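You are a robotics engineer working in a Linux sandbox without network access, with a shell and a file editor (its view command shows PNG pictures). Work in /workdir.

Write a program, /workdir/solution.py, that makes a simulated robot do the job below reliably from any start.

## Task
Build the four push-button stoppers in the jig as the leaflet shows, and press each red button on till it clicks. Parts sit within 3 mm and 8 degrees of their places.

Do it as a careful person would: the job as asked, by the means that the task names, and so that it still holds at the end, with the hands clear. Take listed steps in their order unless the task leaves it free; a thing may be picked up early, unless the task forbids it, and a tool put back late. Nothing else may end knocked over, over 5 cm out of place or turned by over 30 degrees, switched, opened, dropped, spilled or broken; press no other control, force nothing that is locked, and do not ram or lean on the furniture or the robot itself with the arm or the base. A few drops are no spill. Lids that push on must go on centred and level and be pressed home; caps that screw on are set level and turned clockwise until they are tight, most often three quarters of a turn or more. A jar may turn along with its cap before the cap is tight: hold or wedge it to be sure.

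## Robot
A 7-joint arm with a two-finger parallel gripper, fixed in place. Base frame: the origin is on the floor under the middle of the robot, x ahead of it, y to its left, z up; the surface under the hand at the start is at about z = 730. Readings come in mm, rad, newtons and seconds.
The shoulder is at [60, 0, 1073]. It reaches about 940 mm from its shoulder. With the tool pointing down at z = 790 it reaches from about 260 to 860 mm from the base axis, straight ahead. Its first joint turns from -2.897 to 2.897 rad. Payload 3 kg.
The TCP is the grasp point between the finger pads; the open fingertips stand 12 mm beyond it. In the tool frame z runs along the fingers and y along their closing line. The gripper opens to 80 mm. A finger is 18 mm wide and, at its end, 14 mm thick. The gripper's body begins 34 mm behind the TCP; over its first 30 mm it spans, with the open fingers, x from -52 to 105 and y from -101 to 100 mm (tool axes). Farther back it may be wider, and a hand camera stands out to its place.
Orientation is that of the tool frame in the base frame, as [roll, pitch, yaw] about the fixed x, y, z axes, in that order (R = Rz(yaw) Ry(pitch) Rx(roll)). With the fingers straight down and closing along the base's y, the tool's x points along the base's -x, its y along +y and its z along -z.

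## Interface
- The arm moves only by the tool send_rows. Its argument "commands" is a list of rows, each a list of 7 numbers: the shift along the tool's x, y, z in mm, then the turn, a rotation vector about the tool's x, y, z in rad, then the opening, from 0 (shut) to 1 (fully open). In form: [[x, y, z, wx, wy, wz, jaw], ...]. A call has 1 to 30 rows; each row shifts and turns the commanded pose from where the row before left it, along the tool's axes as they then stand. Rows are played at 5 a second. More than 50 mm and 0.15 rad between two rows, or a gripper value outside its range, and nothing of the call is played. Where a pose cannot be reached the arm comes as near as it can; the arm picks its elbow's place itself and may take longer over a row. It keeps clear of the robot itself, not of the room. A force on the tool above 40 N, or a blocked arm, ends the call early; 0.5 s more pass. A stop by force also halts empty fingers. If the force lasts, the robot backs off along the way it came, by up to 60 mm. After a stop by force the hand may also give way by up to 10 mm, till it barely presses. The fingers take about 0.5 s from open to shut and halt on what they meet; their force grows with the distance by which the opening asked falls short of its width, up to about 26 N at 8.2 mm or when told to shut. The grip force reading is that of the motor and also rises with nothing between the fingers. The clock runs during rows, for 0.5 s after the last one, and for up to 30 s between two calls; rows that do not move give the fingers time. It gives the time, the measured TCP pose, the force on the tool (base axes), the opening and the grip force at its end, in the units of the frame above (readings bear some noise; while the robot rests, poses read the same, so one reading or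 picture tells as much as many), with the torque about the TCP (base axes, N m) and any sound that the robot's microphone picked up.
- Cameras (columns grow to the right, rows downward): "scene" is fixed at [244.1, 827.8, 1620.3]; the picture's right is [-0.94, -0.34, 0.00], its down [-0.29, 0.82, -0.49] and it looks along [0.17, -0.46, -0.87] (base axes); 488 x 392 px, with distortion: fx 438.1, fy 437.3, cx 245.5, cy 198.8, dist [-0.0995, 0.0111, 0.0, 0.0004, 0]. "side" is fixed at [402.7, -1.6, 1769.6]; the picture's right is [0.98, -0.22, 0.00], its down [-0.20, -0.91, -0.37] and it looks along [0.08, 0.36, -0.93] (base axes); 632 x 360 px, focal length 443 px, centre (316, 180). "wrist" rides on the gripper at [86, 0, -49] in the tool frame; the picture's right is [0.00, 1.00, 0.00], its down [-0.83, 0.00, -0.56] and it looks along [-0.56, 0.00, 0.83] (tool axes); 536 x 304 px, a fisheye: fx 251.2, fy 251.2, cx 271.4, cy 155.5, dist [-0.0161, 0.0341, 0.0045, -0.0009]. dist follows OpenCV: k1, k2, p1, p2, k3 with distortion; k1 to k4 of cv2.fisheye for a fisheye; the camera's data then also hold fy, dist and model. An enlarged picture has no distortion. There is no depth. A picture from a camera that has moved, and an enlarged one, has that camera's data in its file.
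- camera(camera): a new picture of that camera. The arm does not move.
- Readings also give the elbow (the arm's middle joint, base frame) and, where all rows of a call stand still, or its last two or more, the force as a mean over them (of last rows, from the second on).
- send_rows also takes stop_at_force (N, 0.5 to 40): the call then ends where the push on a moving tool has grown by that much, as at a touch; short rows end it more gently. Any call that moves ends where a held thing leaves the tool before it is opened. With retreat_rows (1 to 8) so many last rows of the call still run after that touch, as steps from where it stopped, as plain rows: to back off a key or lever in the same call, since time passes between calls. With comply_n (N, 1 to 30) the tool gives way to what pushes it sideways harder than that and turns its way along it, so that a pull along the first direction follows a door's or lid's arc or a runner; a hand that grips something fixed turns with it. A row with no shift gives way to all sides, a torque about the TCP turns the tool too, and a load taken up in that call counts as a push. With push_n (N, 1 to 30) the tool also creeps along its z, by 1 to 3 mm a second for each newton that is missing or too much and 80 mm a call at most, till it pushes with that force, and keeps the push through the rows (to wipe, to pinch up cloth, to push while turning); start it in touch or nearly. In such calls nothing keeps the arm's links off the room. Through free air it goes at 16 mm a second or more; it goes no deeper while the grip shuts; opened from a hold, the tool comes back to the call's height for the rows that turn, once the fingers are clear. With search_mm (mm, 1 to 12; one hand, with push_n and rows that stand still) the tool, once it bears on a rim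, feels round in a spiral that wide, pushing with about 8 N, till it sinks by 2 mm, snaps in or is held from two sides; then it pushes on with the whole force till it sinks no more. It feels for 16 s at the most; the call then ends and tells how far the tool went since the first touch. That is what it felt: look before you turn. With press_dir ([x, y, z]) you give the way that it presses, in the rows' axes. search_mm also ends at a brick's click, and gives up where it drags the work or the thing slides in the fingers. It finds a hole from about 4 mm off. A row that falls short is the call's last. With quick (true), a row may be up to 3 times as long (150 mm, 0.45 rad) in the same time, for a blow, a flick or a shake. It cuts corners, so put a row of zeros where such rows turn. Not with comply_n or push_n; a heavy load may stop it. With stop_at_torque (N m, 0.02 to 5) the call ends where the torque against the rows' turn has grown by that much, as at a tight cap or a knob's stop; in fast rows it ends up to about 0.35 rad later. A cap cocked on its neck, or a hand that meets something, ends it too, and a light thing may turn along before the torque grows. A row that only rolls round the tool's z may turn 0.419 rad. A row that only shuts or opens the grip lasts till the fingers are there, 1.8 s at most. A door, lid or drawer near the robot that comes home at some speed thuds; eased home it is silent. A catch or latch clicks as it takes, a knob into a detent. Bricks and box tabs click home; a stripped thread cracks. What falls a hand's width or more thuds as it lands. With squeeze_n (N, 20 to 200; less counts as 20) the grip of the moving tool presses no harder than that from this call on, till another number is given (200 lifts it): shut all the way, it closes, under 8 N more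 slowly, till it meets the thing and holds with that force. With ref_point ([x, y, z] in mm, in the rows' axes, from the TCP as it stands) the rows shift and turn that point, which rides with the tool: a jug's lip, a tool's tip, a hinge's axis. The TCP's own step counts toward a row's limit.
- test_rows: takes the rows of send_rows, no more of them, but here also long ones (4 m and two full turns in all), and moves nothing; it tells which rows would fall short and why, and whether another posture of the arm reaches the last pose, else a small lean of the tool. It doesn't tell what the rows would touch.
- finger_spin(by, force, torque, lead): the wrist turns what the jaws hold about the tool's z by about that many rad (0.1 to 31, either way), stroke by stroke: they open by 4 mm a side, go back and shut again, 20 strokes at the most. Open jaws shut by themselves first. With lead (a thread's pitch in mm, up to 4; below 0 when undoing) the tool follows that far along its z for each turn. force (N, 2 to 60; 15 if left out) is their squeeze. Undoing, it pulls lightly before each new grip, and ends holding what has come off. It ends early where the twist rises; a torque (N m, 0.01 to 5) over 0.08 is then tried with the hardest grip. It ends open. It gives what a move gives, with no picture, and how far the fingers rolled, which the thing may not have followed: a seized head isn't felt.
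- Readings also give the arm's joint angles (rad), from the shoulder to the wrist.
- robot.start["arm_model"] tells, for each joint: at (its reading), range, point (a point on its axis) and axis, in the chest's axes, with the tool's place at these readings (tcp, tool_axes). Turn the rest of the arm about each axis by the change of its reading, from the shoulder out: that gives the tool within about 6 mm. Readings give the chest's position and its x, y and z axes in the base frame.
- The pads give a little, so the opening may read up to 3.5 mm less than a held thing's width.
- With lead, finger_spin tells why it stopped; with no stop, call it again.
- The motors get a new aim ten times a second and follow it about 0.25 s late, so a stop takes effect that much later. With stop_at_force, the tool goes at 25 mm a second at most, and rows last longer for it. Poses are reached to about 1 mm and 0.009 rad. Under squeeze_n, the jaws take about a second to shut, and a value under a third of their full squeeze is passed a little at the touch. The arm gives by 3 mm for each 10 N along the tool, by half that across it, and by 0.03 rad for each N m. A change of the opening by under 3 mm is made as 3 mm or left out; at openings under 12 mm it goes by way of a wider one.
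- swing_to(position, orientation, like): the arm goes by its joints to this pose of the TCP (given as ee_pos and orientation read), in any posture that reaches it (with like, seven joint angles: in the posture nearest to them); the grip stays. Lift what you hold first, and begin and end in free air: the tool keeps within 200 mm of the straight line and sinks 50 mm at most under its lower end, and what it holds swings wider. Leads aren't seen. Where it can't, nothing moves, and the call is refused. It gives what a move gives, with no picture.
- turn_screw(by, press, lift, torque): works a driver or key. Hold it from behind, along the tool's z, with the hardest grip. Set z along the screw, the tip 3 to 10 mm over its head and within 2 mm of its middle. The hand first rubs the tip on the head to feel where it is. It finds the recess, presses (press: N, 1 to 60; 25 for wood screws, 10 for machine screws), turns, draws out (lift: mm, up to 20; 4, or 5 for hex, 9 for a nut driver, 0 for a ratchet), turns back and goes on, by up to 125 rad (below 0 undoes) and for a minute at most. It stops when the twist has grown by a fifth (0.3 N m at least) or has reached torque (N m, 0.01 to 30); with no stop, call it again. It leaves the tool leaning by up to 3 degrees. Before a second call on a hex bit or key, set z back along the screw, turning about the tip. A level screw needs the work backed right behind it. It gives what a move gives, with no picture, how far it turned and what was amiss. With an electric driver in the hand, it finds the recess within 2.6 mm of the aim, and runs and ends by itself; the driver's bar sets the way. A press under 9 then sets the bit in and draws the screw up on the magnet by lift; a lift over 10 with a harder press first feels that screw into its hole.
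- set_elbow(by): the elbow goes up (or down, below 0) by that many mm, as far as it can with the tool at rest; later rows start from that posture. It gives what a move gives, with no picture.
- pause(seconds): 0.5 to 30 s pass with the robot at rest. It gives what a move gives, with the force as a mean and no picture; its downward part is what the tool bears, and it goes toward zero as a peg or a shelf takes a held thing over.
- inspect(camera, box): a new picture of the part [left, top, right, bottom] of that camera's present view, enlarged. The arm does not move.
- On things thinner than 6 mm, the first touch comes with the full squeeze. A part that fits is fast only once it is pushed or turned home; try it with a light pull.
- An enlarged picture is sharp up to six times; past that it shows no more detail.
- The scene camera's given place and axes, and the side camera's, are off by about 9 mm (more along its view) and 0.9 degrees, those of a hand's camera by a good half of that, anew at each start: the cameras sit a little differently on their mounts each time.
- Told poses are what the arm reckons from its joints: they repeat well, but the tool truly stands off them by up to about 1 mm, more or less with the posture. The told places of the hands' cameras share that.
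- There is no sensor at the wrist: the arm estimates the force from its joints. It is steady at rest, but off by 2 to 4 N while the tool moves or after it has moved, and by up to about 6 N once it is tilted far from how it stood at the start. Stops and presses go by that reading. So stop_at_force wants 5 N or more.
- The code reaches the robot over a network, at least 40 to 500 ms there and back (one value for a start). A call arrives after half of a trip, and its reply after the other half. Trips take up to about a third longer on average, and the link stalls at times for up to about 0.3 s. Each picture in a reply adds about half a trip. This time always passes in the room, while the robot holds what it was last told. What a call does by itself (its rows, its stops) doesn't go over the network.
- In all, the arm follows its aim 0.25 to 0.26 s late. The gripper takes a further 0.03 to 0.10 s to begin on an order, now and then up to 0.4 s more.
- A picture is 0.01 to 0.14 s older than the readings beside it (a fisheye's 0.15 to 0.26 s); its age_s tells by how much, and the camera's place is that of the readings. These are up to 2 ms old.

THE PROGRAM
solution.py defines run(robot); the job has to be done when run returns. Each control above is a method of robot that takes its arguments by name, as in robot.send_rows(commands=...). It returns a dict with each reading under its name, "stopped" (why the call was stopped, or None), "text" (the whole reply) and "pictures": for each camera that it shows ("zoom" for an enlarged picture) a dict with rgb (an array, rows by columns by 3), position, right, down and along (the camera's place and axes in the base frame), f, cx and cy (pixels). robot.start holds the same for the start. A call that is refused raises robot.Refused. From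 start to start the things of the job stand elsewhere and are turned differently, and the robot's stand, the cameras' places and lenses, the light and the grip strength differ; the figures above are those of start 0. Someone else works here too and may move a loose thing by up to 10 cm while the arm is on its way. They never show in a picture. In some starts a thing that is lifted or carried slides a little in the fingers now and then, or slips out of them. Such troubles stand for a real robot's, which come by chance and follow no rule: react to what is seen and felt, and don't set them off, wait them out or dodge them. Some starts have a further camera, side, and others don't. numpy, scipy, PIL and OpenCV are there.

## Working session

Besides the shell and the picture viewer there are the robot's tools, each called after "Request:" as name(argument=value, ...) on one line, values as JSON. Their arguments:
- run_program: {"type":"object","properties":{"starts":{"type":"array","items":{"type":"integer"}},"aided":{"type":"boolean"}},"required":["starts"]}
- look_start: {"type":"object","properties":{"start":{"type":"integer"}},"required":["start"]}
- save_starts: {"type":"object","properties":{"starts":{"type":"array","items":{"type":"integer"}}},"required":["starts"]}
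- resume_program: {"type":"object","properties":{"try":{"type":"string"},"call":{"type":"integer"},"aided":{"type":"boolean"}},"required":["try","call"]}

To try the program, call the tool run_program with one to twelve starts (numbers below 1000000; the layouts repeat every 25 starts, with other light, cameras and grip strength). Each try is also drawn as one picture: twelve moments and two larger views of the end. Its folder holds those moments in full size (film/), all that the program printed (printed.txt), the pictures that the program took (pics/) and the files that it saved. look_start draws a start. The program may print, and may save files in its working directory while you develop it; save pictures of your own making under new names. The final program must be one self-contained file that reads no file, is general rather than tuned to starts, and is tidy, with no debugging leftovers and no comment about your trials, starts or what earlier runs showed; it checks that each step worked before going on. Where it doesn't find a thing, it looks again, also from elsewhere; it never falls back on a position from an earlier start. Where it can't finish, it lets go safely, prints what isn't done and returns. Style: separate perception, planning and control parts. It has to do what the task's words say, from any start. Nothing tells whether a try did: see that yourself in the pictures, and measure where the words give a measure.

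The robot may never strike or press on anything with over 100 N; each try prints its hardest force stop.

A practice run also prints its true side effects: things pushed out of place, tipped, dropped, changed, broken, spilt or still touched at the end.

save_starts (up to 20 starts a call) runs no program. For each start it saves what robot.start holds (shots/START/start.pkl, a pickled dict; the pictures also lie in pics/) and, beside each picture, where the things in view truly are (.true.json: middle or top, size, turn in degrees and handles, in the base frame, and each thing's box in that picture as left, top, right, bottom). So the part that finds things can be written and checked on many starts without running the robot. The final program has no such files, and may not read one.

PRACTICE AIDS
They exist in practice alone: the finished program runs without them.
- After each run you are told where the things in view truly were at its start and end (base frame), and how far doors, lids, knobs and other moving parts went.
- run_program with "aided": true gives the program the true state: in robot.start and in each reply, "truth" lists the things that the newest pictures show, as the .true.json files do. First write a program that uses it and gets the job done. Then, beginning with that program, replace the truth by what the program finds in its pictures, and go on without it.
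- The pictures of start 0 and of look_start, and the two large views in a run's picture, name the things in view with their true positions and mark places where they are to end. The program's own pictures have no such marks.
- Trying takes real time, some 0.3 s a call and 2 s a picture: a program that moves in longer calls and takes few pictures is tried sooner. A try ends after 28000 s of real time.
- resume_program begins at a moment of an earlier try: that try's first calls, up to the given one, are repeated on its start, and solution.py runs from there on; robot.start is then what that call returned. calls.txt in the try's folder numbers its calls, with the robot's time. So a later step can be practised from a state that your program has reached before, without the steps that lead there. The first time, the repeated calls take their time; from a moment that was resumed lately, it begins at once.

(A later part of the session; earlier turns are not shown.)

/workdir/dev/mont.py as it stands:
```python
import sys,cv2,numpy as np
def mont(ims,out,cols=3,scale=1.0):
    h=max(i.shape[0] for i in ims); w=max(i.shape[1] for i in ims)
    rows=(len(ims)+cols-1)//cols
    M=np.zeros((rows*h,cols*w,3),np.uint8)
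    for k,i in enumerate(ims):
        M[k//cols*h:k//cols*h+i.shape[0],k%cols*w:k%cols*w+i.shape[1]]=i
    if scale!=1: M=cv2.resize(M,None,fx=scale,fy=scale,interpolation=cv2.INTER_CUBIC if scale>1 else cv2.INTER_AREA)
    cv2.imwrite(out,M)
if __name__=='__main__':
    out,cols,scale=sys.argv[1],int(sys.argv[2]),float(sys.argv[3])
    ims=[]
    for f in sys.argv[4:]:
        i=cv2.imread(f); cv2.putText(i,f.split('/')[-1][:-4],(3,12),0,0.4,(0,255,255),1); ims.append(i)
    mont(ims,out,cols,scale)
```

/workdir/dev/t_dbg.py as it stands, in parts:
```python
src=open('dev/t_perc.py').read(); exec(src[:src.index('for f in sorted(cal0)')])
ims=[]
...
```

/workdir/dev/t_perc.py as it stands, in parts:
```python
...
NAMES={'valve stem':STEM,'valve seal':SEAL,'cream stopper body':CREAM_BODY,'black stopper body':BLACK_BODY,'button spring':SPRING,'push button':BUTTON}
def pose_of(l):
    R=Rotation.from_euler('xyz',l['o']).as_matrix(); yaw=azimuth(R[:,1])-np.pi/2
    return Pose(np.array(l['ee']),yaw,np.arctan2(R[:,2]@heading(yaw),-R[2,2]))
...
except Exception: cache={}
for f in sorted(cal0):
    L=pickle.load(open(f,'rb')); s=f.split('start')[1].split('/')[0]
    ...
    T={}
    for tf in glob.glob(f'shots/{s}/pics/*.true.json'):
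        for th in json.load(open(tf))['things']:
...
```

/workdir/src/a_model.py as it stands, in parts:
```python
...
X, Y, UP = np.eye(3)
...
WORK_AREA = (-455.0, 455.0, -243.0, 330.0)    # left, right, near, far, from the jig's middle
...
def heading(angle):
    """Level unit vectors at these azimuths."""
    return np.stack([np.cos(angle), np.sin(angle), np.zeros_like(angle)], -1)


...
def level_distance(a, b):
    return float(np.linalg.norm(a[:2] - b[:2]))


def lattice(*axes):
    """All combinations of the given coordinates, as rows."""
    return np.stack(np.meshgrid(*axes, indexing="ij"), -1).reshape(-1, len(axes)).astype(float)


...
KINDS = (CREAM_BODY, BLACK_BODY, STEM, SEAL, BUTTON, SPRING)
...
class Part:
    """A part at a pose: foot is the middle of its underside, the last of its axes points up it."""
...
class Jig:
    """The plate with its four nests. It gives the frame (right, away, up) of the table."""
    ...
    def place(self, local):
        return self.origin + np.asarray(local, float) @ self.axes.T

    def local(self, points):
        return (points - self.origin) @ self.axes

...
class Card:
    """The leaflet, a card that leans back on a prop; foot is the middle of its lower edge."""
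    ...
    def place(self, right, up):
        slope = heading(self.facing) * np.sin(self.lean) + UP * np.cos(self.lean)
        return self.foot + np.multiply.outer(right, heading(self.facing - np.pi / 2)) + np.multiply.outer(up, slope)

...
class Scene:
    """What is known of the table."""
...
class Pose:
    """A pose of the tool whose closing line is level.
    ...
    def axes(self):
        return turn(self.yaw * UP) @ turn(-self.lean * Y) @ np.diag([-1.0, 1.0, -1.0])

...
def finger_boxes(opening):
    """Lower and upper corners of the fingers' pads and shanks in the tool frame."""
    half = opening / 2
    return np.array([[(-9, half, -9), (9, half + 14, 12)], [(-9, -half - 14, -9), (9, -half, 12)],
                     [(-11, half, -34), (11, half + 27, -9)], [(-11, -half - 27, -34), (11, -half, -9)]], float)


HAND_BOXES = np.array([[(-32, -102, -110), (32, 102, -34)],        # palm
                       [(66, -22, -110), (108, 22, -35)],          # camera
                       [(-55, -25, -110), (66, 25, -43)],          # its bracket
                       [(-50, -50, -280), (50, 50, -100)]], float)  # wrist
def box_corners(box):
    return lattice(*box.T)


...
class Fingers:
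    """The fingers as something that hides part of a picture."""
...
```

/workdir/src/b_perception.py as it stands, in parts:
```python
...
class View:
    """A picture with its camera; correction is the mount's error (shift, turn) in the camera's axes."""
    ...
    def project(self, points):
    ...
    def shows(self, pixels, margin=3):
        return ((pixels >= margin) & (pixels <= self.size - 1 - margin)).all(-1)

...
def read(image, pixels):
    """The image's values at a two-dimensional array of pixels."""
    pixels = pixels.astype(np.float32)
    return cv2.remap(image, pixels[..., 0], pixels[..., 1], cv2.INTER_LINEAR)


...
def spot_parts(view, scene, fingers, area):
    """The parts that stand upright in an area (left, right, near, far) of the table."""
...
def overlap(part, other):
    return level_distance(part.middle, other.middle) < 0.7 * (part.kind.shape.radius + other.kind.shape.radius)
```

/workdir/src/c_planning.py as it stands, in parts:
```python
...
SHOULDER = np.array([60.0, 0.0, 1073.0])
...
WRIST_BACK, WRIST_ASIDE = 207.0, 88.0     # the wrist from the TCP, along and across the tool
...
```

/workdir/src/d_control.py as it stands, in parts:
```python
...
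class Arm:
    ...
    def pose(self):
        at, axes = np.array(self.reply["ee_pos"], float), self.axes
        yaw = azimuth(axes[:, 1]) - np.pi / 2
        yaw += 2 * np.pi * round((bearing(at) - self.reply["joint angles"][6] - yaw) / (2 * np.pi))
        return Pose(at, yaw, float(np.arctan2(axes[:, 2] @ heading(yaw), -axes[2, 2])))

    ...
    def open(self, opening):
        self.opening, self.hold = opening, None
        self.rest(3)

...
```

Request:
run_program(starts=[0])

```text
start 0: the program ran to its end; ended at 392 s after 250 calls; force stops 2, the hardest at 43 N; side effects: none; picture: runs/012_start0/film.png
truly, at the start (base frame, mm): valve stem middle [357.0, 590.0, 758.0], turned -42.0 degrees; valve seal middle [430.0, 669.0, 734.0], turned -120.0 degrees; cream stopper body middle [813.0, 130.0, 749.0], turned -165.0 degrees; button spring middle [258.0, 310.0, 737.0], turned -58.0 degrees; valve stem middle [296.0, 657.0, 758.0], turned 26.0 degrees; valve seal middle [459.0, 531.0, 734.0], turned -71.0 degrees; black stopper body middle [721.0, 66.0, 749.0], turned 72.0 degrees; button spring middle [664.0, 178.0, 737.0], turned -172.0 degrees; valve stem middle [444.0, 290.0, 758.0], turned 174.0 degrees; valve seal middle [198.0, 479.0, 734.0], turned 156.0 degrees; black stopper body middle [632.0, 339.0, 749.0], turned 25.0 degrees; button spring middle [351.0, 342.0, 737.0], turned -41.0 degrees; valve stem middle [282.0, 424.0, 758.0], turned 54.0 degrees; valve seal middle [138.0, 543.0, 734.0], turned -73.0 degrees; cream stopper body middle [546.0, 62.0, 749.0], turned 38.0 degrees; button spring middle [464.0, 105.0, 737.0], turned 72.0 degrees
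truly, at the end (base frame, mm): valve stem middle [507.0, 338.0, 768.0], turned -45.0 degrees; valve seal middle [560.0, 285.0, 749.0], turned -121.0 degrees; cream stopper body middle [813.0, 130.0, 749.0], turned -165.0 degrees; button spring middle [258.0, 310.0, 737.0], turned -58.0 degrees; valve stem middle [561.0, 284.0, 768.0], turned 28.0 degrees; valve seal middle [402.0, 444.0, 749.0], turned -54.0 degrees; black stopper body middle [721.0, 66.0, 749.0], turned 72.0 degrees; button spring middle [664.0, 178.0, 737.0], turned -172.0 degrees; valve stem middle [454.0, 391.0, 768.0], turned 180.0 degrees; valve seal middle [455.0, 391.0, 749.0], turned 145.0 degrees; black stopper body middle [454.0, 390.0, 772.0], turned 5.0 degrees; button spring middle [351.0, 342.0, 737.0], turned -41.0 degrees; valve stem middle [402.0, 444.0, 768.0], turned 53.0 degrees; valve seal middle [507.0, 338.0, 749.0], turned -75.0 degrees; cream stopper body middle [402.0, 444.0, 772.0], turned 42.0 degrees; button spring middle [464.0, 105.0, 737.0], turned 72.0 degrees
Not done: the move was stopped: stopped in row 3: the force on the tool passed its limit at 40 N (the readings are from after the stop); the commanded pose is now the measured one
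```

```bash
cd /workdir; cd runs/012_start0; wc -l log.txt; grep -v "^ *#" log.txt | grep -E "CAL|read_leaf|fit|< (insert|confirm|add|take|check)|!|real|> take|put_down" | cut -c1-170 | head -150; tail -25 log.txt | cut -c1-220
```

```text
536 log.txt
   CAL [1.52, -3.86, -7.67] [0.02, -0.12, -0.71] [481.3, 364.77, 730.15] 45.09 0.25
  > read_leaflet [Jig]
  < read_leaflet [Card, [cream body, black body, black body, cream body]]
    > take [<G <stem [282.1, 424.7, 730.1] ax s0.87> <P [282.1, 424.7, 768.1] y47 l0> o30 r30.0>]
      fit <stem [282.1, 424.2, 730.1] ax s0.83> moved [-0.05, -0.44, 0.0] 
    < take True
     fit <stem [401.9, 443.8, 757.4] ax s0.78> moved [0.61, -0.03, 0.0] 
    < check_hold True
   < insert True
    fit <stem [401.8, 444.6, 740.1] ax s0.78> moved [0.18, 0.43, 0.0] 
    fit <stem [401.8, 444.6, 740.1] ax s0.61> moved [0.14, 0.39, 0.0] tip
   < confirm True
  < add True
    > take [<G <stem [443.9, 290.4, 730.1] ax s0.88> <P [443.9, 290.4, 768.1] y41 l0> o30 r27.5>]
      fit <stem [443.8, 290.7, 730.1] ax s0.84> moved [-0.06, 0.31, 0.0] 
    < take True
     fit <stem [455.3, 390.4, 757.7] ax s0.73> moved [0.39, -0.42, 0.0] 
    < check_hold True
   < insert True
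    fit <stem [455.4, 390.6, 740.1] ax s0.74> moved [0.6, -0.6, 0.0] 
    fit <stem [455.3, 390.6, 740.1] ax s0.64> moved [0.56, -0.66, 0.0] tip
   < confirm True
  < add True
    > take [<G <stem [356.3, 590.6, 730.1] ax s0.92> <P [356.3, 590.6, 768.1] y48 l0> o30 r16.0>]
      fit <stem [357.1, 590.7, 730.1] ax s0.82> moved [0.78, 0.06, 0.0] 
    < take True
     fit <stem [506.3, 337.5, 755.8] ax s0.67> moved [-1.45, -0.79, 0.0] 
    < check_hold True
   < insert True
    fit <stem [508.0, 338.5, 740.1] ax s0.78> moved [0.17, 0.24, 0.0] 
    fit <stem [508.0, 338.5, 740.1] ax s0.62> moved [0.14, 0.21, 0.0] tip
   < confirm True
  < add True
    > take [<G <stem [295.3, 657.6, 730.1] ax s0.88> <P [295.3, 657.6, 768.1] y45 l0> o30 r30.0>]
      fit <stem [296.0, 657.0, 730.1] ax s0.83> moved [0.69, -0.57, 0.0] 
    < take True
     fit <stem [561.2, 284.5, 757.1] ax s0.74> moved [0.47, -0.93, 0.0] 
    < check_hold True
   < insert True
    fit <stem [561.2, 284.5, 740.1] ax s0.74> moved [0.22, -0.89, 0.0] 
    fit <stem [561.2, 284.4, 740.1] ax s0.60> moved [0.18, -0.94, 0.0] tip
   < confirm True
  < add True
    > take [<G <seal [459.0, 531.5, 730.1] ax s0.88> <P [459.0, 531.5, 743.8] y27 l0> o48 r15.6>]
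      fit <seal [459.6, 531.1, 730.1] ax s0.78> moved [0.66, -0.4, 0.0] 
    < take True
     fit <seal [401.6, 444.5, 804.5] ax s0.52> moved [0.19, -0.24, 0.0] 
    < check_hold True
   < insert True
    fit <seal [401.6, 444.4, 744.1] ax s0.83> moved [-0.14, -0.18, 0.0] 
    fit <stem [401.7, 444.8, 740.1] ax s0.63> moved [-0.11, 0.17, 0.0] tip
   < confirm True
  < add True
    > take [<G <seal [198.1, 480.0, 730.1] ax s0.89> <P [198.1, 480.0, 743.8] y48 l0> o48 r26.1>]
      fit <seal [198.2, 479.6, 730.1] ax s0.81> moved [0.11, -0.45, 0.0] 
    < take True
     fit <seal [456.8, 392.5, 804.7] ax s0.40> moved [1.74, 0.93, 0.0] 
    < check_hold False
    > put_down []
   < insert False
    > take [<G <seal [401.5, 277.7, 730.1] ax s0.00> <P [401.5, 277.7, 743.8] y43 l0> o48 r25.2>]
      fit <seal [401.8, 277.9, 730.1] ax s0.85> moved [0.26, 0.19, 0.0] 
    < take True
     fit <seal [456.1, 391.4, 804.2] ax s0.40> moved [0.99, 0.7, 0.0] 
    < check_hold True
   < insert True
    fit <seal [454.6, 391.0, 744.1] ax s0.79> moved [-0.69, 0.46, 0.0] 
    fit <stem [454.3, 390.7, 740.1] ax s0.65> moved [-1.0, 0.08, 0.0] tip
   < confirm True
  < add True
    > take [<G <seal [138.1, 544.0, 730.1] ax s0.89> <P [138.1, 544.0, 743.8] y46 l0> o48 r30.0>]
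      fit <seal [138.5, 543.3, 730.1] ax s0.78> moved [0.37, -0.67, 0.0] 
    < take True
     fit <seal [509.3, 339.4, 805.3] ax s0.47> moved [1.26, 0.03, 0.0] 
    < check_hold True
   < insert True
    fit <seal [507.2, 338.1, 744.1] ax s0.85> moved [-0.83, -0.43, 0.0] 
    fit <stem [507.2, 338.0, 740.1] ax s0.63> moved [-0.83, -0.47, 0.0] tip
   < confirm True
  < add True
    > take [<G <seal [429.3, 669.8, 730.1] ax s0.87> <P [429.3, 669.8, 745.3] y-35 l12> o48 r7.2>]
      fit <seal [429.2, 669.7, 730.1] ax s0.77> moved [-0.12, -0.14, 0.0] 
    < take True
    > put_down []
    > take [<G <seal [358.6, 602.9, 730.1] ax s0.00> <P [358.6, 602.9, 743.8] y48 l0> o48 r30.0>]
      fit <seal [358.5, 603.0, 730.1] ax s0.76> moved [-0.1, 0.12, 0.0] 
    < take True
     fit <seal [563.4, 285.4, 805.2] ax s0.42> moved [1.66, 0.44, 0.0] 
    < check_hold True
   < insert True
    fit <seal [560.6, 285.0, 744.1] ax s0.84> moved [-0.56, 0.66, 0.0] 
    fit <stem [560.7, 284.7, 740.1] ax s0.58> moved [-0.49, 0.33, 0.0] tip
   < confirm True
  < add True
    > take [<G <cream body [546.1, 62.7, 730.1] ax s0.80> <P [546.1, 62.7, 760.1] y42 l0> o68 r30.0>]
      fit <cream body [546.6, 62.0, 730.1] ax s0.81> moved [0.45, -0.69, 0.0] 
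    < take True
     fit <cream body [402.1, 445.3, 803.9] ax s0.69> moved [-0.11, 0.1, 0.0] 
    < check_hold True
   < insert True
    fit <cream body [402.4, 444.4, 753.1] ax s0.72> moved [0.74, -0.38, 0.0] 
    fit <stem [401.8, 444.2, 740.1] ax s0.63> moved [0.12, -0.52, 0.0] tip
   < confirm True
  < add True
    > take [<G <black body [631.9, 339.2, 730.1] ax s0.83> <P [631.9, 339.2, 760.1] y65 l0> o68 r14.4>]
      fit <black body [632.3, 339.7, 730.1] ax s0.76> moved [0.41, 0.54, 0.0] 
    < take True
     fit <black body [455.4, 390.3, 804.8] ax s0.75> moved [0.79, -0.83, 0.0] 
    < check_hold True
   < insert True
    fit <black body [454.5, 390.8, 753.1] ax s0.73> moved [0.19, 0.1, 0.0] 
    fit <stem [454.3, 390.7, 740.1] ax s0.61> moved [0.03, 0.04, 0.0] tip
   < confirm True
  < add True
    > take [<G <black body [720.6, 67.6, 730.1] ax s0.83> <P [720.6, 67.6, 760.1] y40 l0> o68 r30.0>]
      fit <black body [721.1, 66.6, 730.1] ax s0.71> moved [0.5, -0.96, 0.0] 
    < take False
    > take [<G <black body [721.1, 66.6, 730.1] ax s0.71> <P [721.1, 66.6, 760.1] y50 l0> o68 r30.0>]
     ! travel Trouble('the move was stopped: stopped in row 3: the force on the tool passed its limit at 40 N (the readings are from after the stop); the commanded pose i
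    ! take Trouble('the move was stopped: stopped in row 3: the force on the tool passed its limit at 40 N (the readings are from after the stop); the commanded pose is n
   ! fetch Trouble('the move was stopped: stopped in row 3: the force on the tool passed its limit at 40 N (the readings are from after the stop); the commanded pose is n
  ! add Trouble('the move was stopped: stopped in row 3: the force on the tool passed its limit at 40 N (the readings are from after the stop); the commanded pose is now 
 ! build Trouble('the move was stopped: stopped in row 3: the force on the tool passed its limit at 40 N (the readings are from after the stop); the commanded pose is now
 real 626 cpu 22
   > fetch [black body, C]
    > take [<G <black body [720.6, 67.6, 730.1] ax s0.83> <P [720.6, 67.6, 760.1] y40 l0> o68 r30.0>]
     > travel [<P [720.6, 67.6, 810.1] y40 l0>]
      #244 t386.0 n11  [715.1, 78.9, 808.0] F [-27.6, 22.5, 0.9] w 67.2 0.2
     > sight [<G <black body [720.6, 67.6, 730.1] ax s0.83> <P [720.6, 67.6, 760.1] y40 l0> o68 r30.0>]
      > look_over [[317.30, 441.30, -103.48, 20.52]]
       #245 inspect
      < look_over [View, [<black body [721.1, 66.6, 730.1] ax s0.71>]]
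      fit <black body [721.1, 66.6, 730.1] ax s0.71> moved [0.5, -0.96, 0.0] 
     < sight <black body [721.1, 66.6, 730.1] ax s0.71>
     #246 t387.7 n2  [715.3, 78.7, 808.0] F [-7.4, 6.4, 1.2] w 67.2 0.0 stopped in row 2: the force on the tool passed its limit at 43 N (the readings are from after the stop); the commanded pose is now the measured one
     #247 t388.7 n11 {'stop_at_force': 9} [715.6, 78.8, 808.4] F [-3.8, 4.1, 0.7] w 67.2 0.0 stopped in row 2: the force on the tool changed by as much as was asked; the commanded pose now lies on the row's line, as far 
     #248 t389.7 n2  [715.0, 80.7, 810.7] F [-6.5, 7.1, 1.9] w 67.2 0.0
    < take False
    > take [<G <black body [721.1, 66.6, 730.1] ax s0.71> <P [721.1, 66.6, 760.1] y50 l0> o68 r30.0>]
     > travel [<P [721.1, 66.6, 810.1] y50 l0>]
      #249 t390.9 n3  [712.2, 75.4, 808.7] F [-0.8, 3.1, -0.7] w 67.2 0.1 stopped in row 3: the force on the tool passed its limit at 40 N (the readings are from after the stop); the commanded pose is now the measured on
     ! travel Trouble('the move was stopped: stopped in row 3: the force on the tool passed its limit at 40 N (the readings are from after the stop); the commanded pose is now the measured one')
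    ! take Trouble('the move was stopped: stopped in row 3: the force on the tool passed its limit at 40 N (the readings are from after the stop); the commanded pose is now the measured one')
   ! fetch Trouble('the move was stopped: stopped in row 3: the force on the tool passed its limit at 40 N (the readings are from after the stop); the commanded pose is now the measured one')
  ! add Trouble('the move was stopped: stopped in row 3: the force on the tool passed its limit at 40 N (the readings are from after the stop); the commanded pose is now the measured one')
 ! build Trouble('the move was stopped: stopped in row 3: the force on the tool passed its limit at 40 N (the readings are from after the stop); the commanded pose is now the measured one')
 > withdraw []
  #250 t392.4 n4  [711.6, 77.5, 895.8] F [-6.6, 7.3, -1.3] w 67.2 0.0
 real 626 cpu 22
```

View /workdir/runs/012_start0/film.png

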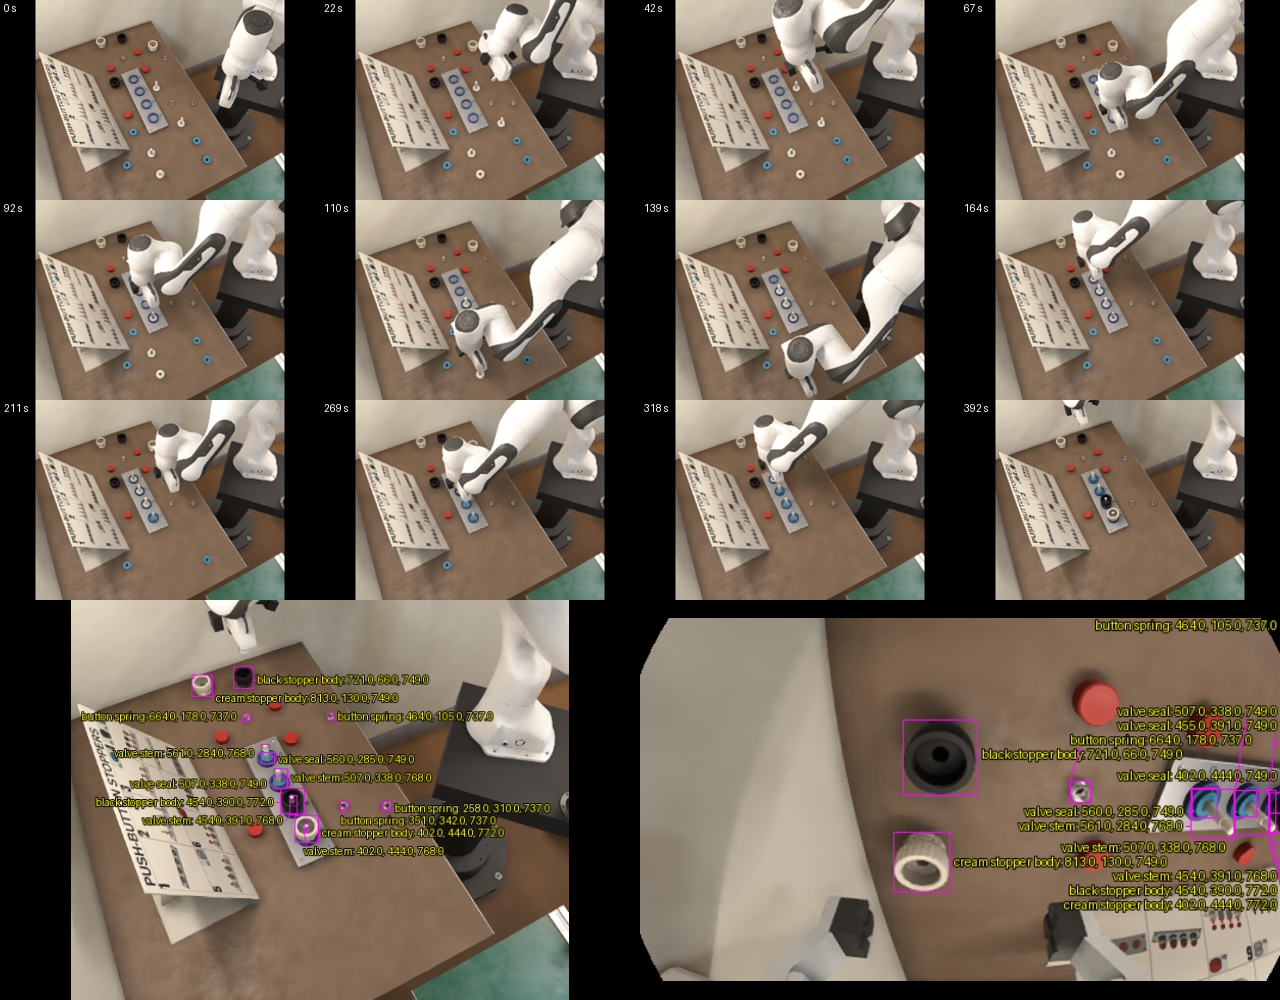

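```bash
cd /workdir && cat > dev/t_wall.py <<'E'
src=open('dev/t_perc.py').read(); exec(src[:src.index('for f in sorted(cal0)')])
ims=[]
for f in sorted(cache):
    L=pickle.load(open(f,'rb')); d,o,fa,cf,cfa=cache[f]; jig=Jig(o,fa); s=f.split('start')[1].split('/')[0]
    V=[View(l['pic'],d) for l in L if l['tag'] in('surveyz','leafz')]
    out=[]
    for name,ax,rng,spans in (('right',0,np.arange(400,540,1.),[(-200,-50),(100,300)]),('left',0,np.arange(-400,-540,-1.),[(-200,-50),(100,300)]),('far',1,np.arange(350,520,1.),[(-450,-330),(330,440)]),('near',1,np.arange(-200,-300,-1.),[(-400,-200),(200,400)])):
        for a,b in spans:
            G=lattice(rng,np.linspace(a,b,30),[0]).reshape(len(rng),30,3)
            if ax==1: G=G[...,[1,0,2]]
            num=np.zeros(len(rng)-4); den=num*0
            for v in V:
                px=v.project(jig.place(G)); ok=v.shows(px); ok=ok[4:]&ok[:-4]; I=read(v.log[...,2].copy(),px); num+=((I[4:]-I[:-4])*ok).sum(1); den+=ok.sum(1)
            r=num/(den+3); k=abs(r).argmax(); out.append(f'{name} {rng[k+2]:.0f}({r[k]:.1f})')
    T={}
    for tf in glob.glob(f'shots/{s}/pics/*.true.json'):
        for th in json.load(open(tf))['things']: T[tuple(th['centre'])]=th['name']
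    print(s,*out,'\n   ',[(n[:12],jig.local(np.array(c))[:2].round().tolist(),round(level_distance(np.array(c),np.array([60,0])))) for c,n in T.items() if jig.local(np.array(c))[0]>355])
E
python3 dev/t_wall.py; python3 dev/mont.py /tmp/a.png 4 0.8 shots/{0,1,2,3,4,5,6,7,8,9,10,11}/pics/000_scene.png
```

```text
0 right 466(0.6) right 465(0.5) left -467(-1.0) left -466(0.3) far 447(0.2) far 449(0.2) near -250(-1.2) near -247(0.6) 
    [('cream stoppe', [401.0, 67.0], 764), ('black stoppe', [381.0, -43.0], 664)]
3 right 466(0.6) right 466(0.6) left -464(-1.1) left -465(0.3) far 452(0.3) far 451(0.2) near -250(-1.2) near -246(0.3) 
    [('black stoppe', [372.0, -93.0], 752)]
1 right 466(0.6) right 466(0.6) left -466(-0.9) left -465(0.3) far 450(0.4) far 411(0.1) near -251(-0.9) near -250(-0.8) 
    [('cream stoppe', [398.0, -55.0], 594), ('black stoppe', [372.0, 61.0], 672)]
10 right 466(0.7) right 466(0.6) left -467(-0.9) left -465(0.5) far 453(0.2) far 451(0.2) near -249(-0.9) near -251(-0.9) 
    [('black stoppe', [420.0, 132.0], 871)]
2 right 467(0.7) right 466(0.7) left -466(-1.0) left -464(0.4) far 448(0.4) far 450(0.3) near -252(-1.2) near -250(-0.9) 
    []
4 right 467(0.7) right 466(0.6) left -466(-1.0) left -465(0.4) far 449(0.4) far 449(0.1) near -252(-1.1) near -251(-0.9) 
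    [('cream stoppe', [379.0, -31.0], 752)]
6 right 466(0.6) right 466(0.5) left -466(-0.9) left -465(0.5) far 447(0.2) far 451(0.2) near -252(-1.2) near -249(-0.8) 
    [('black stoppe', [436.0, 99.0], 838)]
8 right 466(0.6) right 465(0.6) left -467(-0.9) left -465(0.3) far 449(0.4) far 448(0.2) near -250(-0.8) near -252(-0.8) 
    [('cream stoppe', [366.0, 36.0], 709)]
```

View /tmp/a.png

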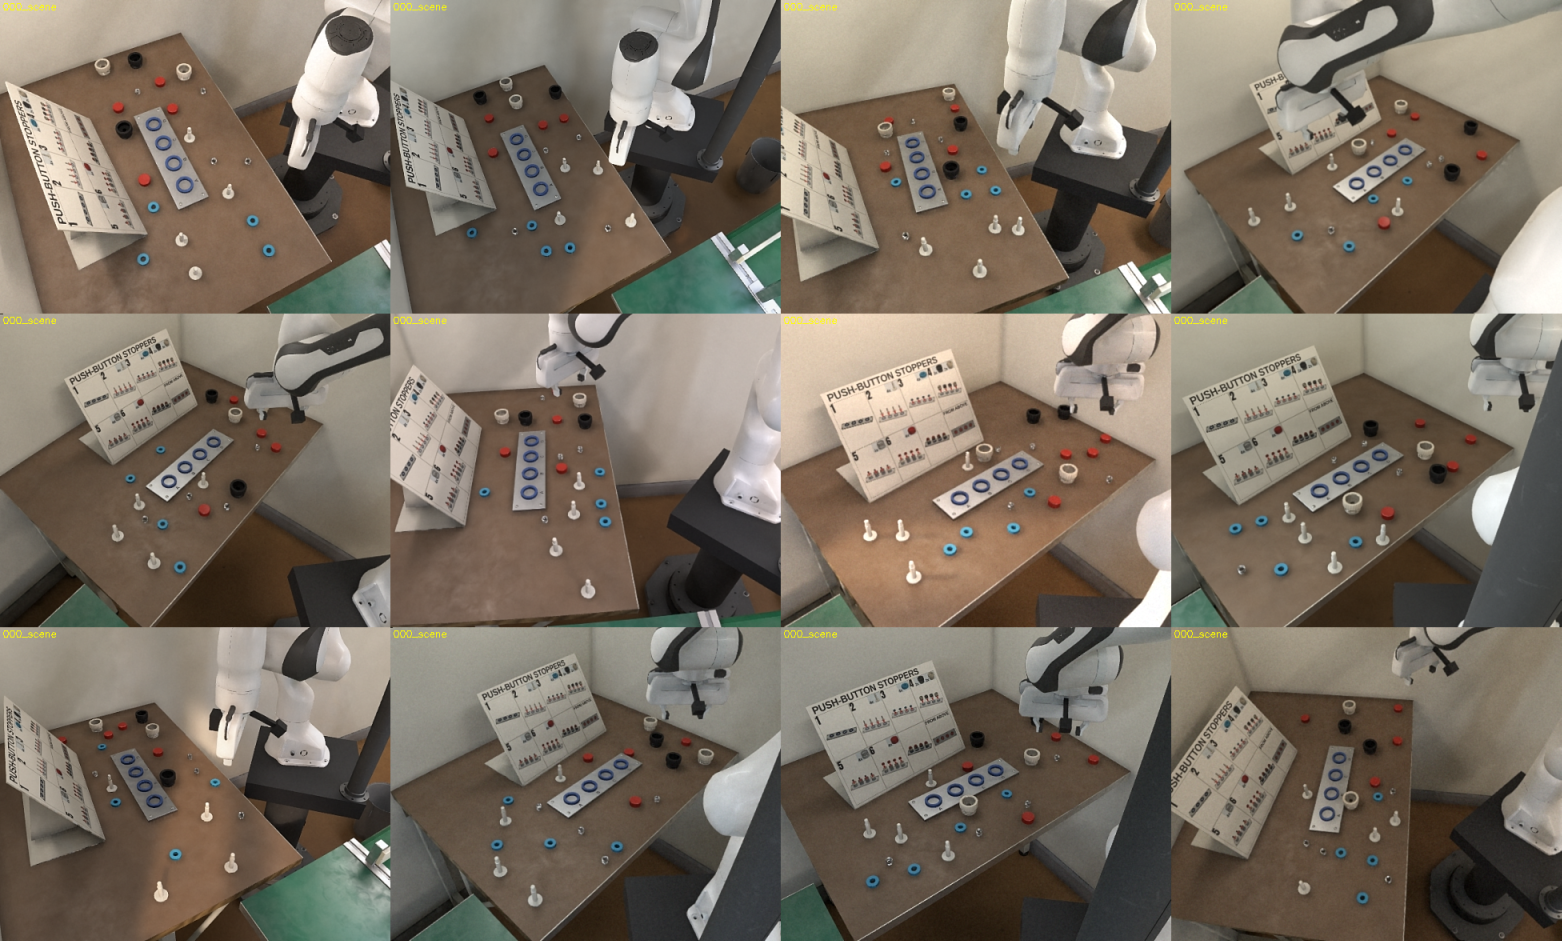

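```bash
cd /workdir && cat > dev/t_cover.py <<'E'
import sys,pickle,glob,json,time
exec(''.join(open(f'src/{n}.py').read() for n in ('a_model','b_perception','c_planning')))
def stretch(pose):
    along = pose.axes[:, 2]; t = SHOULDER - (pose.at - WRIST_BACK * along); a = t @ along
    return np.hypot(a, np.linalg.norm(t - a * along) - WRIST_ASIDE)
def best(beta,d,side=0,offs=((0,0),),wall=3):
    # wall normal +x, facing +y ; body at bearing beta right of facing ; largest radius
    C=np.vstack([box_corners(b) for b in np.vstack([HAND_BOXES,finger_boxes(62 if not side else 22)])]); H=np.vstack([box_corners(b) for b in HAND_BOXES])
    out=(0,)
    for phi in np.radians(np.arange(beta-10,100,2.)):
        for l in np.radians(np.arange(-70,40,2.5)):
            yaw=np.pi/2-phi+(np.pi if l<0 else 0); A=Pose(np.zeros(3),yaw,l).axes
            for back,up in offs:
                sh=-back*heading(np.pi/2-phi)+(30+up)*UP+side*heading(np.pi-phi)
                if ((C@A.T)[:,0].max()+sh[0])>d-wall or (H@A.T)[:,2].min()+sh[2]<4: continue
                lo,hi=700,950
                for _ in range(9):
                    m=(lo+hi)/2; p=np.array([60,0,730])+m*heading(np.pi/2-np.radians(beta))+sh
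                    if stretch(Pose(p,yaw,l))<717: lo=m
                    else: hi=m
                if lo>out[0]: out=(round(lo),round(np.degrees(phi)),round(np.degrees(l)))
    return out
for beta in (28,35,45):
    for d in (32,40,50,65,85):
        print(beta,d,best(beta,d),best(beta,d,0,((7,5),)),best(beta,d,20,((0,8),)),best(beta,d,47,((8,5),)))
E
python3 dev/t_cover.py; python3 - <<'E'
import cv2,glob
ims=[]
for f,b in (('runs/012_start0/film/'+sorted(__import__('os').listdir('/workdir/runs/012_start0/film'))[0],None),): print(f)
print(glob.glob('/workdir/runs/012_start0/film/*'))
E
```

```text
28 32 (840, 84, 30) (891, 62, -63) (879, 58, -65) (885, 40, -60)
28 40 (882, 64, -58) (894, 58, -63) (883, 52, -65) (891, 34, -53)
28 50 (886, 58, -58) (896, 52, -60) (884, 48, -58) (903, 18, -55)
28 65 (888, 48, -58) (897, 46, -55) (888, 36, -53) (905, 18, -50)
28 85 (888, 34, -53) (897, 32, -50) (894, 18, -50) (905, 18, -50)
35 32 (856, 89, -58) (895, 63, -63) (883, 59, -65) (889, 41, -58)
35 40 (887, 63, -58) (896, 59, -60) (884, 55, -60) (896, 33, -55)
35 50 (888, 57, -58) (896, 59, -60) (886, 49, -55) (905, 25, -50)
35 65 (888, 49, -55) (897, 47, -53) (889, 39, -48) (905, 25, -50)
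35 85 (888, 35, -50) (897, 31, -50) (894, 25, -50) (905, 25, -50)
45 32 (873, 89, -58) (896, 69, -60) (885, 61, -60) (896, 43, -55)
45 40 (888, 63, -58) (897, 63, -55) (886, 59, -53) (904, 35, -53)
45 50 (888, 59, -55) (897, 57, -53) (888, 49, -55) (905, 35, -50)
45 65 (888, 51, -53) (897, 47, -50) (893, 35, -55) (905, 35, -50)
45 85 (888, 35, -53) (897, 35, -50) (894, 35, -50) (905, 35, -50)
runs/012_start0/film/00_0s.png
['/workdir/runs/012_start0/film/10_318s.png', '/workdir/runs/012_start0/film/06_139s.png', '/workdir/runs/012_start0/film/03_67s.png', '/workdir/runs/012_start0/film/00_0s.png', '/workdir/runs/012_start0/film/09_269s.png', '/workdir/runs/012_start0/film/08_211s.png', '/workdir/runs/012_start0/film/07_164s.png', '/workdir/runs/012_start0/film/01_22s.png', '/workdir/runs/012_start0/film/05_110s.png', '/workdir/runs/012_start0/film/11_392s.png', '/workdir/runs/012_start0/film/02_42s.png', '/workdir/runs/012_start0/film/04_92s.png']
```

```bash
cd /workdir && cat > dev/layouts.py <<'E'
src=open('dev/t_perc.py').read(); exec(src[:src.index('for f in sorted(cal0)')])
OUT={}
for f in sorted(cache):
    L=pickle.load(open(f,'rb')); d,o,fa,cf,cfa=cache[f]; jig=Jig(o,fa); s=f.split('start')[1].split('/')[0]; scene=Scene(jig,Card(cf,cfa)); P=[]
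    for l in L:
        if l['tag']=='surveyz': P+=spot_parts(View(l['pic'],d),scene,Fingers(pose_of(l),l['w']),WORK_AREA)
    Q=[]
    for p in sorted(P,key=lambda p:-p.score):
        if not any(overlap(p,q) for q in Q): Q.append(p)
    for tf in glob.glob(f'shots/{s}/pics/*.true.json'):
        for th in json.load(open(tf))['things']:
            if th['name'] in NAMES:
                p=Part(NAMES[th['name']],np.array([*th['centre'][:2],jig.table]))
                if not any(overlap(p,q) for q in Q): Q.append(p); print('   not seen',s,p.kind.name,jig.local(p.foot).round())
    OUT[s]=(o,fa,cf,cfa,[(p.kind.name,p.foot) for p in Q])
    print(s,len(Q),*[k.name[:3]+str([tuple(int(x) for x in jig.local(p.foot)[:2]) for p in Q if p.kind is k]).replace(' ','') for k in KINDS])
pickle.dump(OUT,open('dev/layouts.pkl','wb'))
E
python3 dev/layouts.py
```

```text
0 20 cre[(399,67),(259,-169)] bla[(123,88),(379,-42)] ste[(25,-78),(-183,-97),(-338,76),(-248,72)] sea[(-134,102),(-282,-117),(-370,-114),(-254,169)] but[(143,-76),(222,75),(-49,94),(263,-83)] spr[(170,-196),(-119,-194),(260,-3),(-76,-106)]
3 20 cre[(6,114)] bla[(122,-179),(371,-92)] ste[(-102,-153),(-304,74),(-407,102),(-109,118)] sea[(-352,-22),(-117,-73),(9,-95),(-278,-143)] but[(-161,-156),(277,-197),(154,97),(296,105)] spr[(-277,-73),(64,107),(116,-97),(168,-108),(306,160)]
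1 20 cre[(281,-57),(397,-55)] bla[(372,59),(259,-213)] ste[(-231,-12),(-333,-195),(-70,-103),(-128,-194)] sea[(-211,69),(-301,61),(-323,-1),(-153,237)] but[(97,92),(260,59),(133,-108),(128,-189)] spr[(-320,-125),(24,-73),(23,-198),(-205,123)]
10 20 cre[(241,-23),(-48,-79)] bla[(418,134),(163,159)] ste[(-72,78),(-308,6),(-249,-57),(-184,-176)] sea[(76,-94),(-369,-136),(-273,-164),(-106,-121)] but[(58,71),(402,21),(404,-143),(56,-205)] spr[(-310,-108),(-78,-164),(317,-62),(94,-162)]
2 20 cre[(203,77),(354,-193)] bla[(-60,-85),(149,-180)] ste[(-285,44),(-380,-61),(-307,-193),(-282,-138)] sea[(-40,79),(-152,-102),(-167,-186),(-76,-177)] but[(32,100),(268,60),(37,-117),(265,-192)] spr[(-230,83),(100,87),(105,-95),(241,-22)]
4 20 cre[(379,-30),(269,20)] bla[(308,158),(-8,-182)] ste[(-228,11),(-338,-16),(-48,-82),(-332,-148)] sea[(-176,104),(-24,118),(-233,-86),(-299,-207)] but[(358,86),(231,-176),(260,-100),(-124,-147)] spr[(-72,-189),(-253,-37),(-111,-80),(192,-125)]
6 20 cre[(62,100),(176,-125)] bla[(435,98),(332,150)] ste[(-4,97),(-353,44),(-293,-5),(-339,-122)] sea[(50,-98),(-170,-98),(-75,-162),(-233,-114)] but[(258,-53),(425,-83),(326,-103),(69,-168)] spr[(-26,-103),(262,-208),(120,103),(214,44)]
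8 20 cre[(224,-139),(365,35)] bla[(-47,-73),(341,-143)] ste[(-388,107),(11,89),(-401,-73),(-229,-105)] sea[(-56,99),(238,52),(-305,29),(-121,-200)] but[(296,9),(346,173),(329,-56),(107,-107)] spr[(-44,-176),(34,-193),(-274,-190),(101,115)]
```

```bash
cd /workdir && python3 dev/mont.py /tmp/a.png 3 1.1 runs/012_start0/film/{01_22s,03_67s,05_110s,06_139s,07_164s,08_211s}.png
```

```text
(no output)
```

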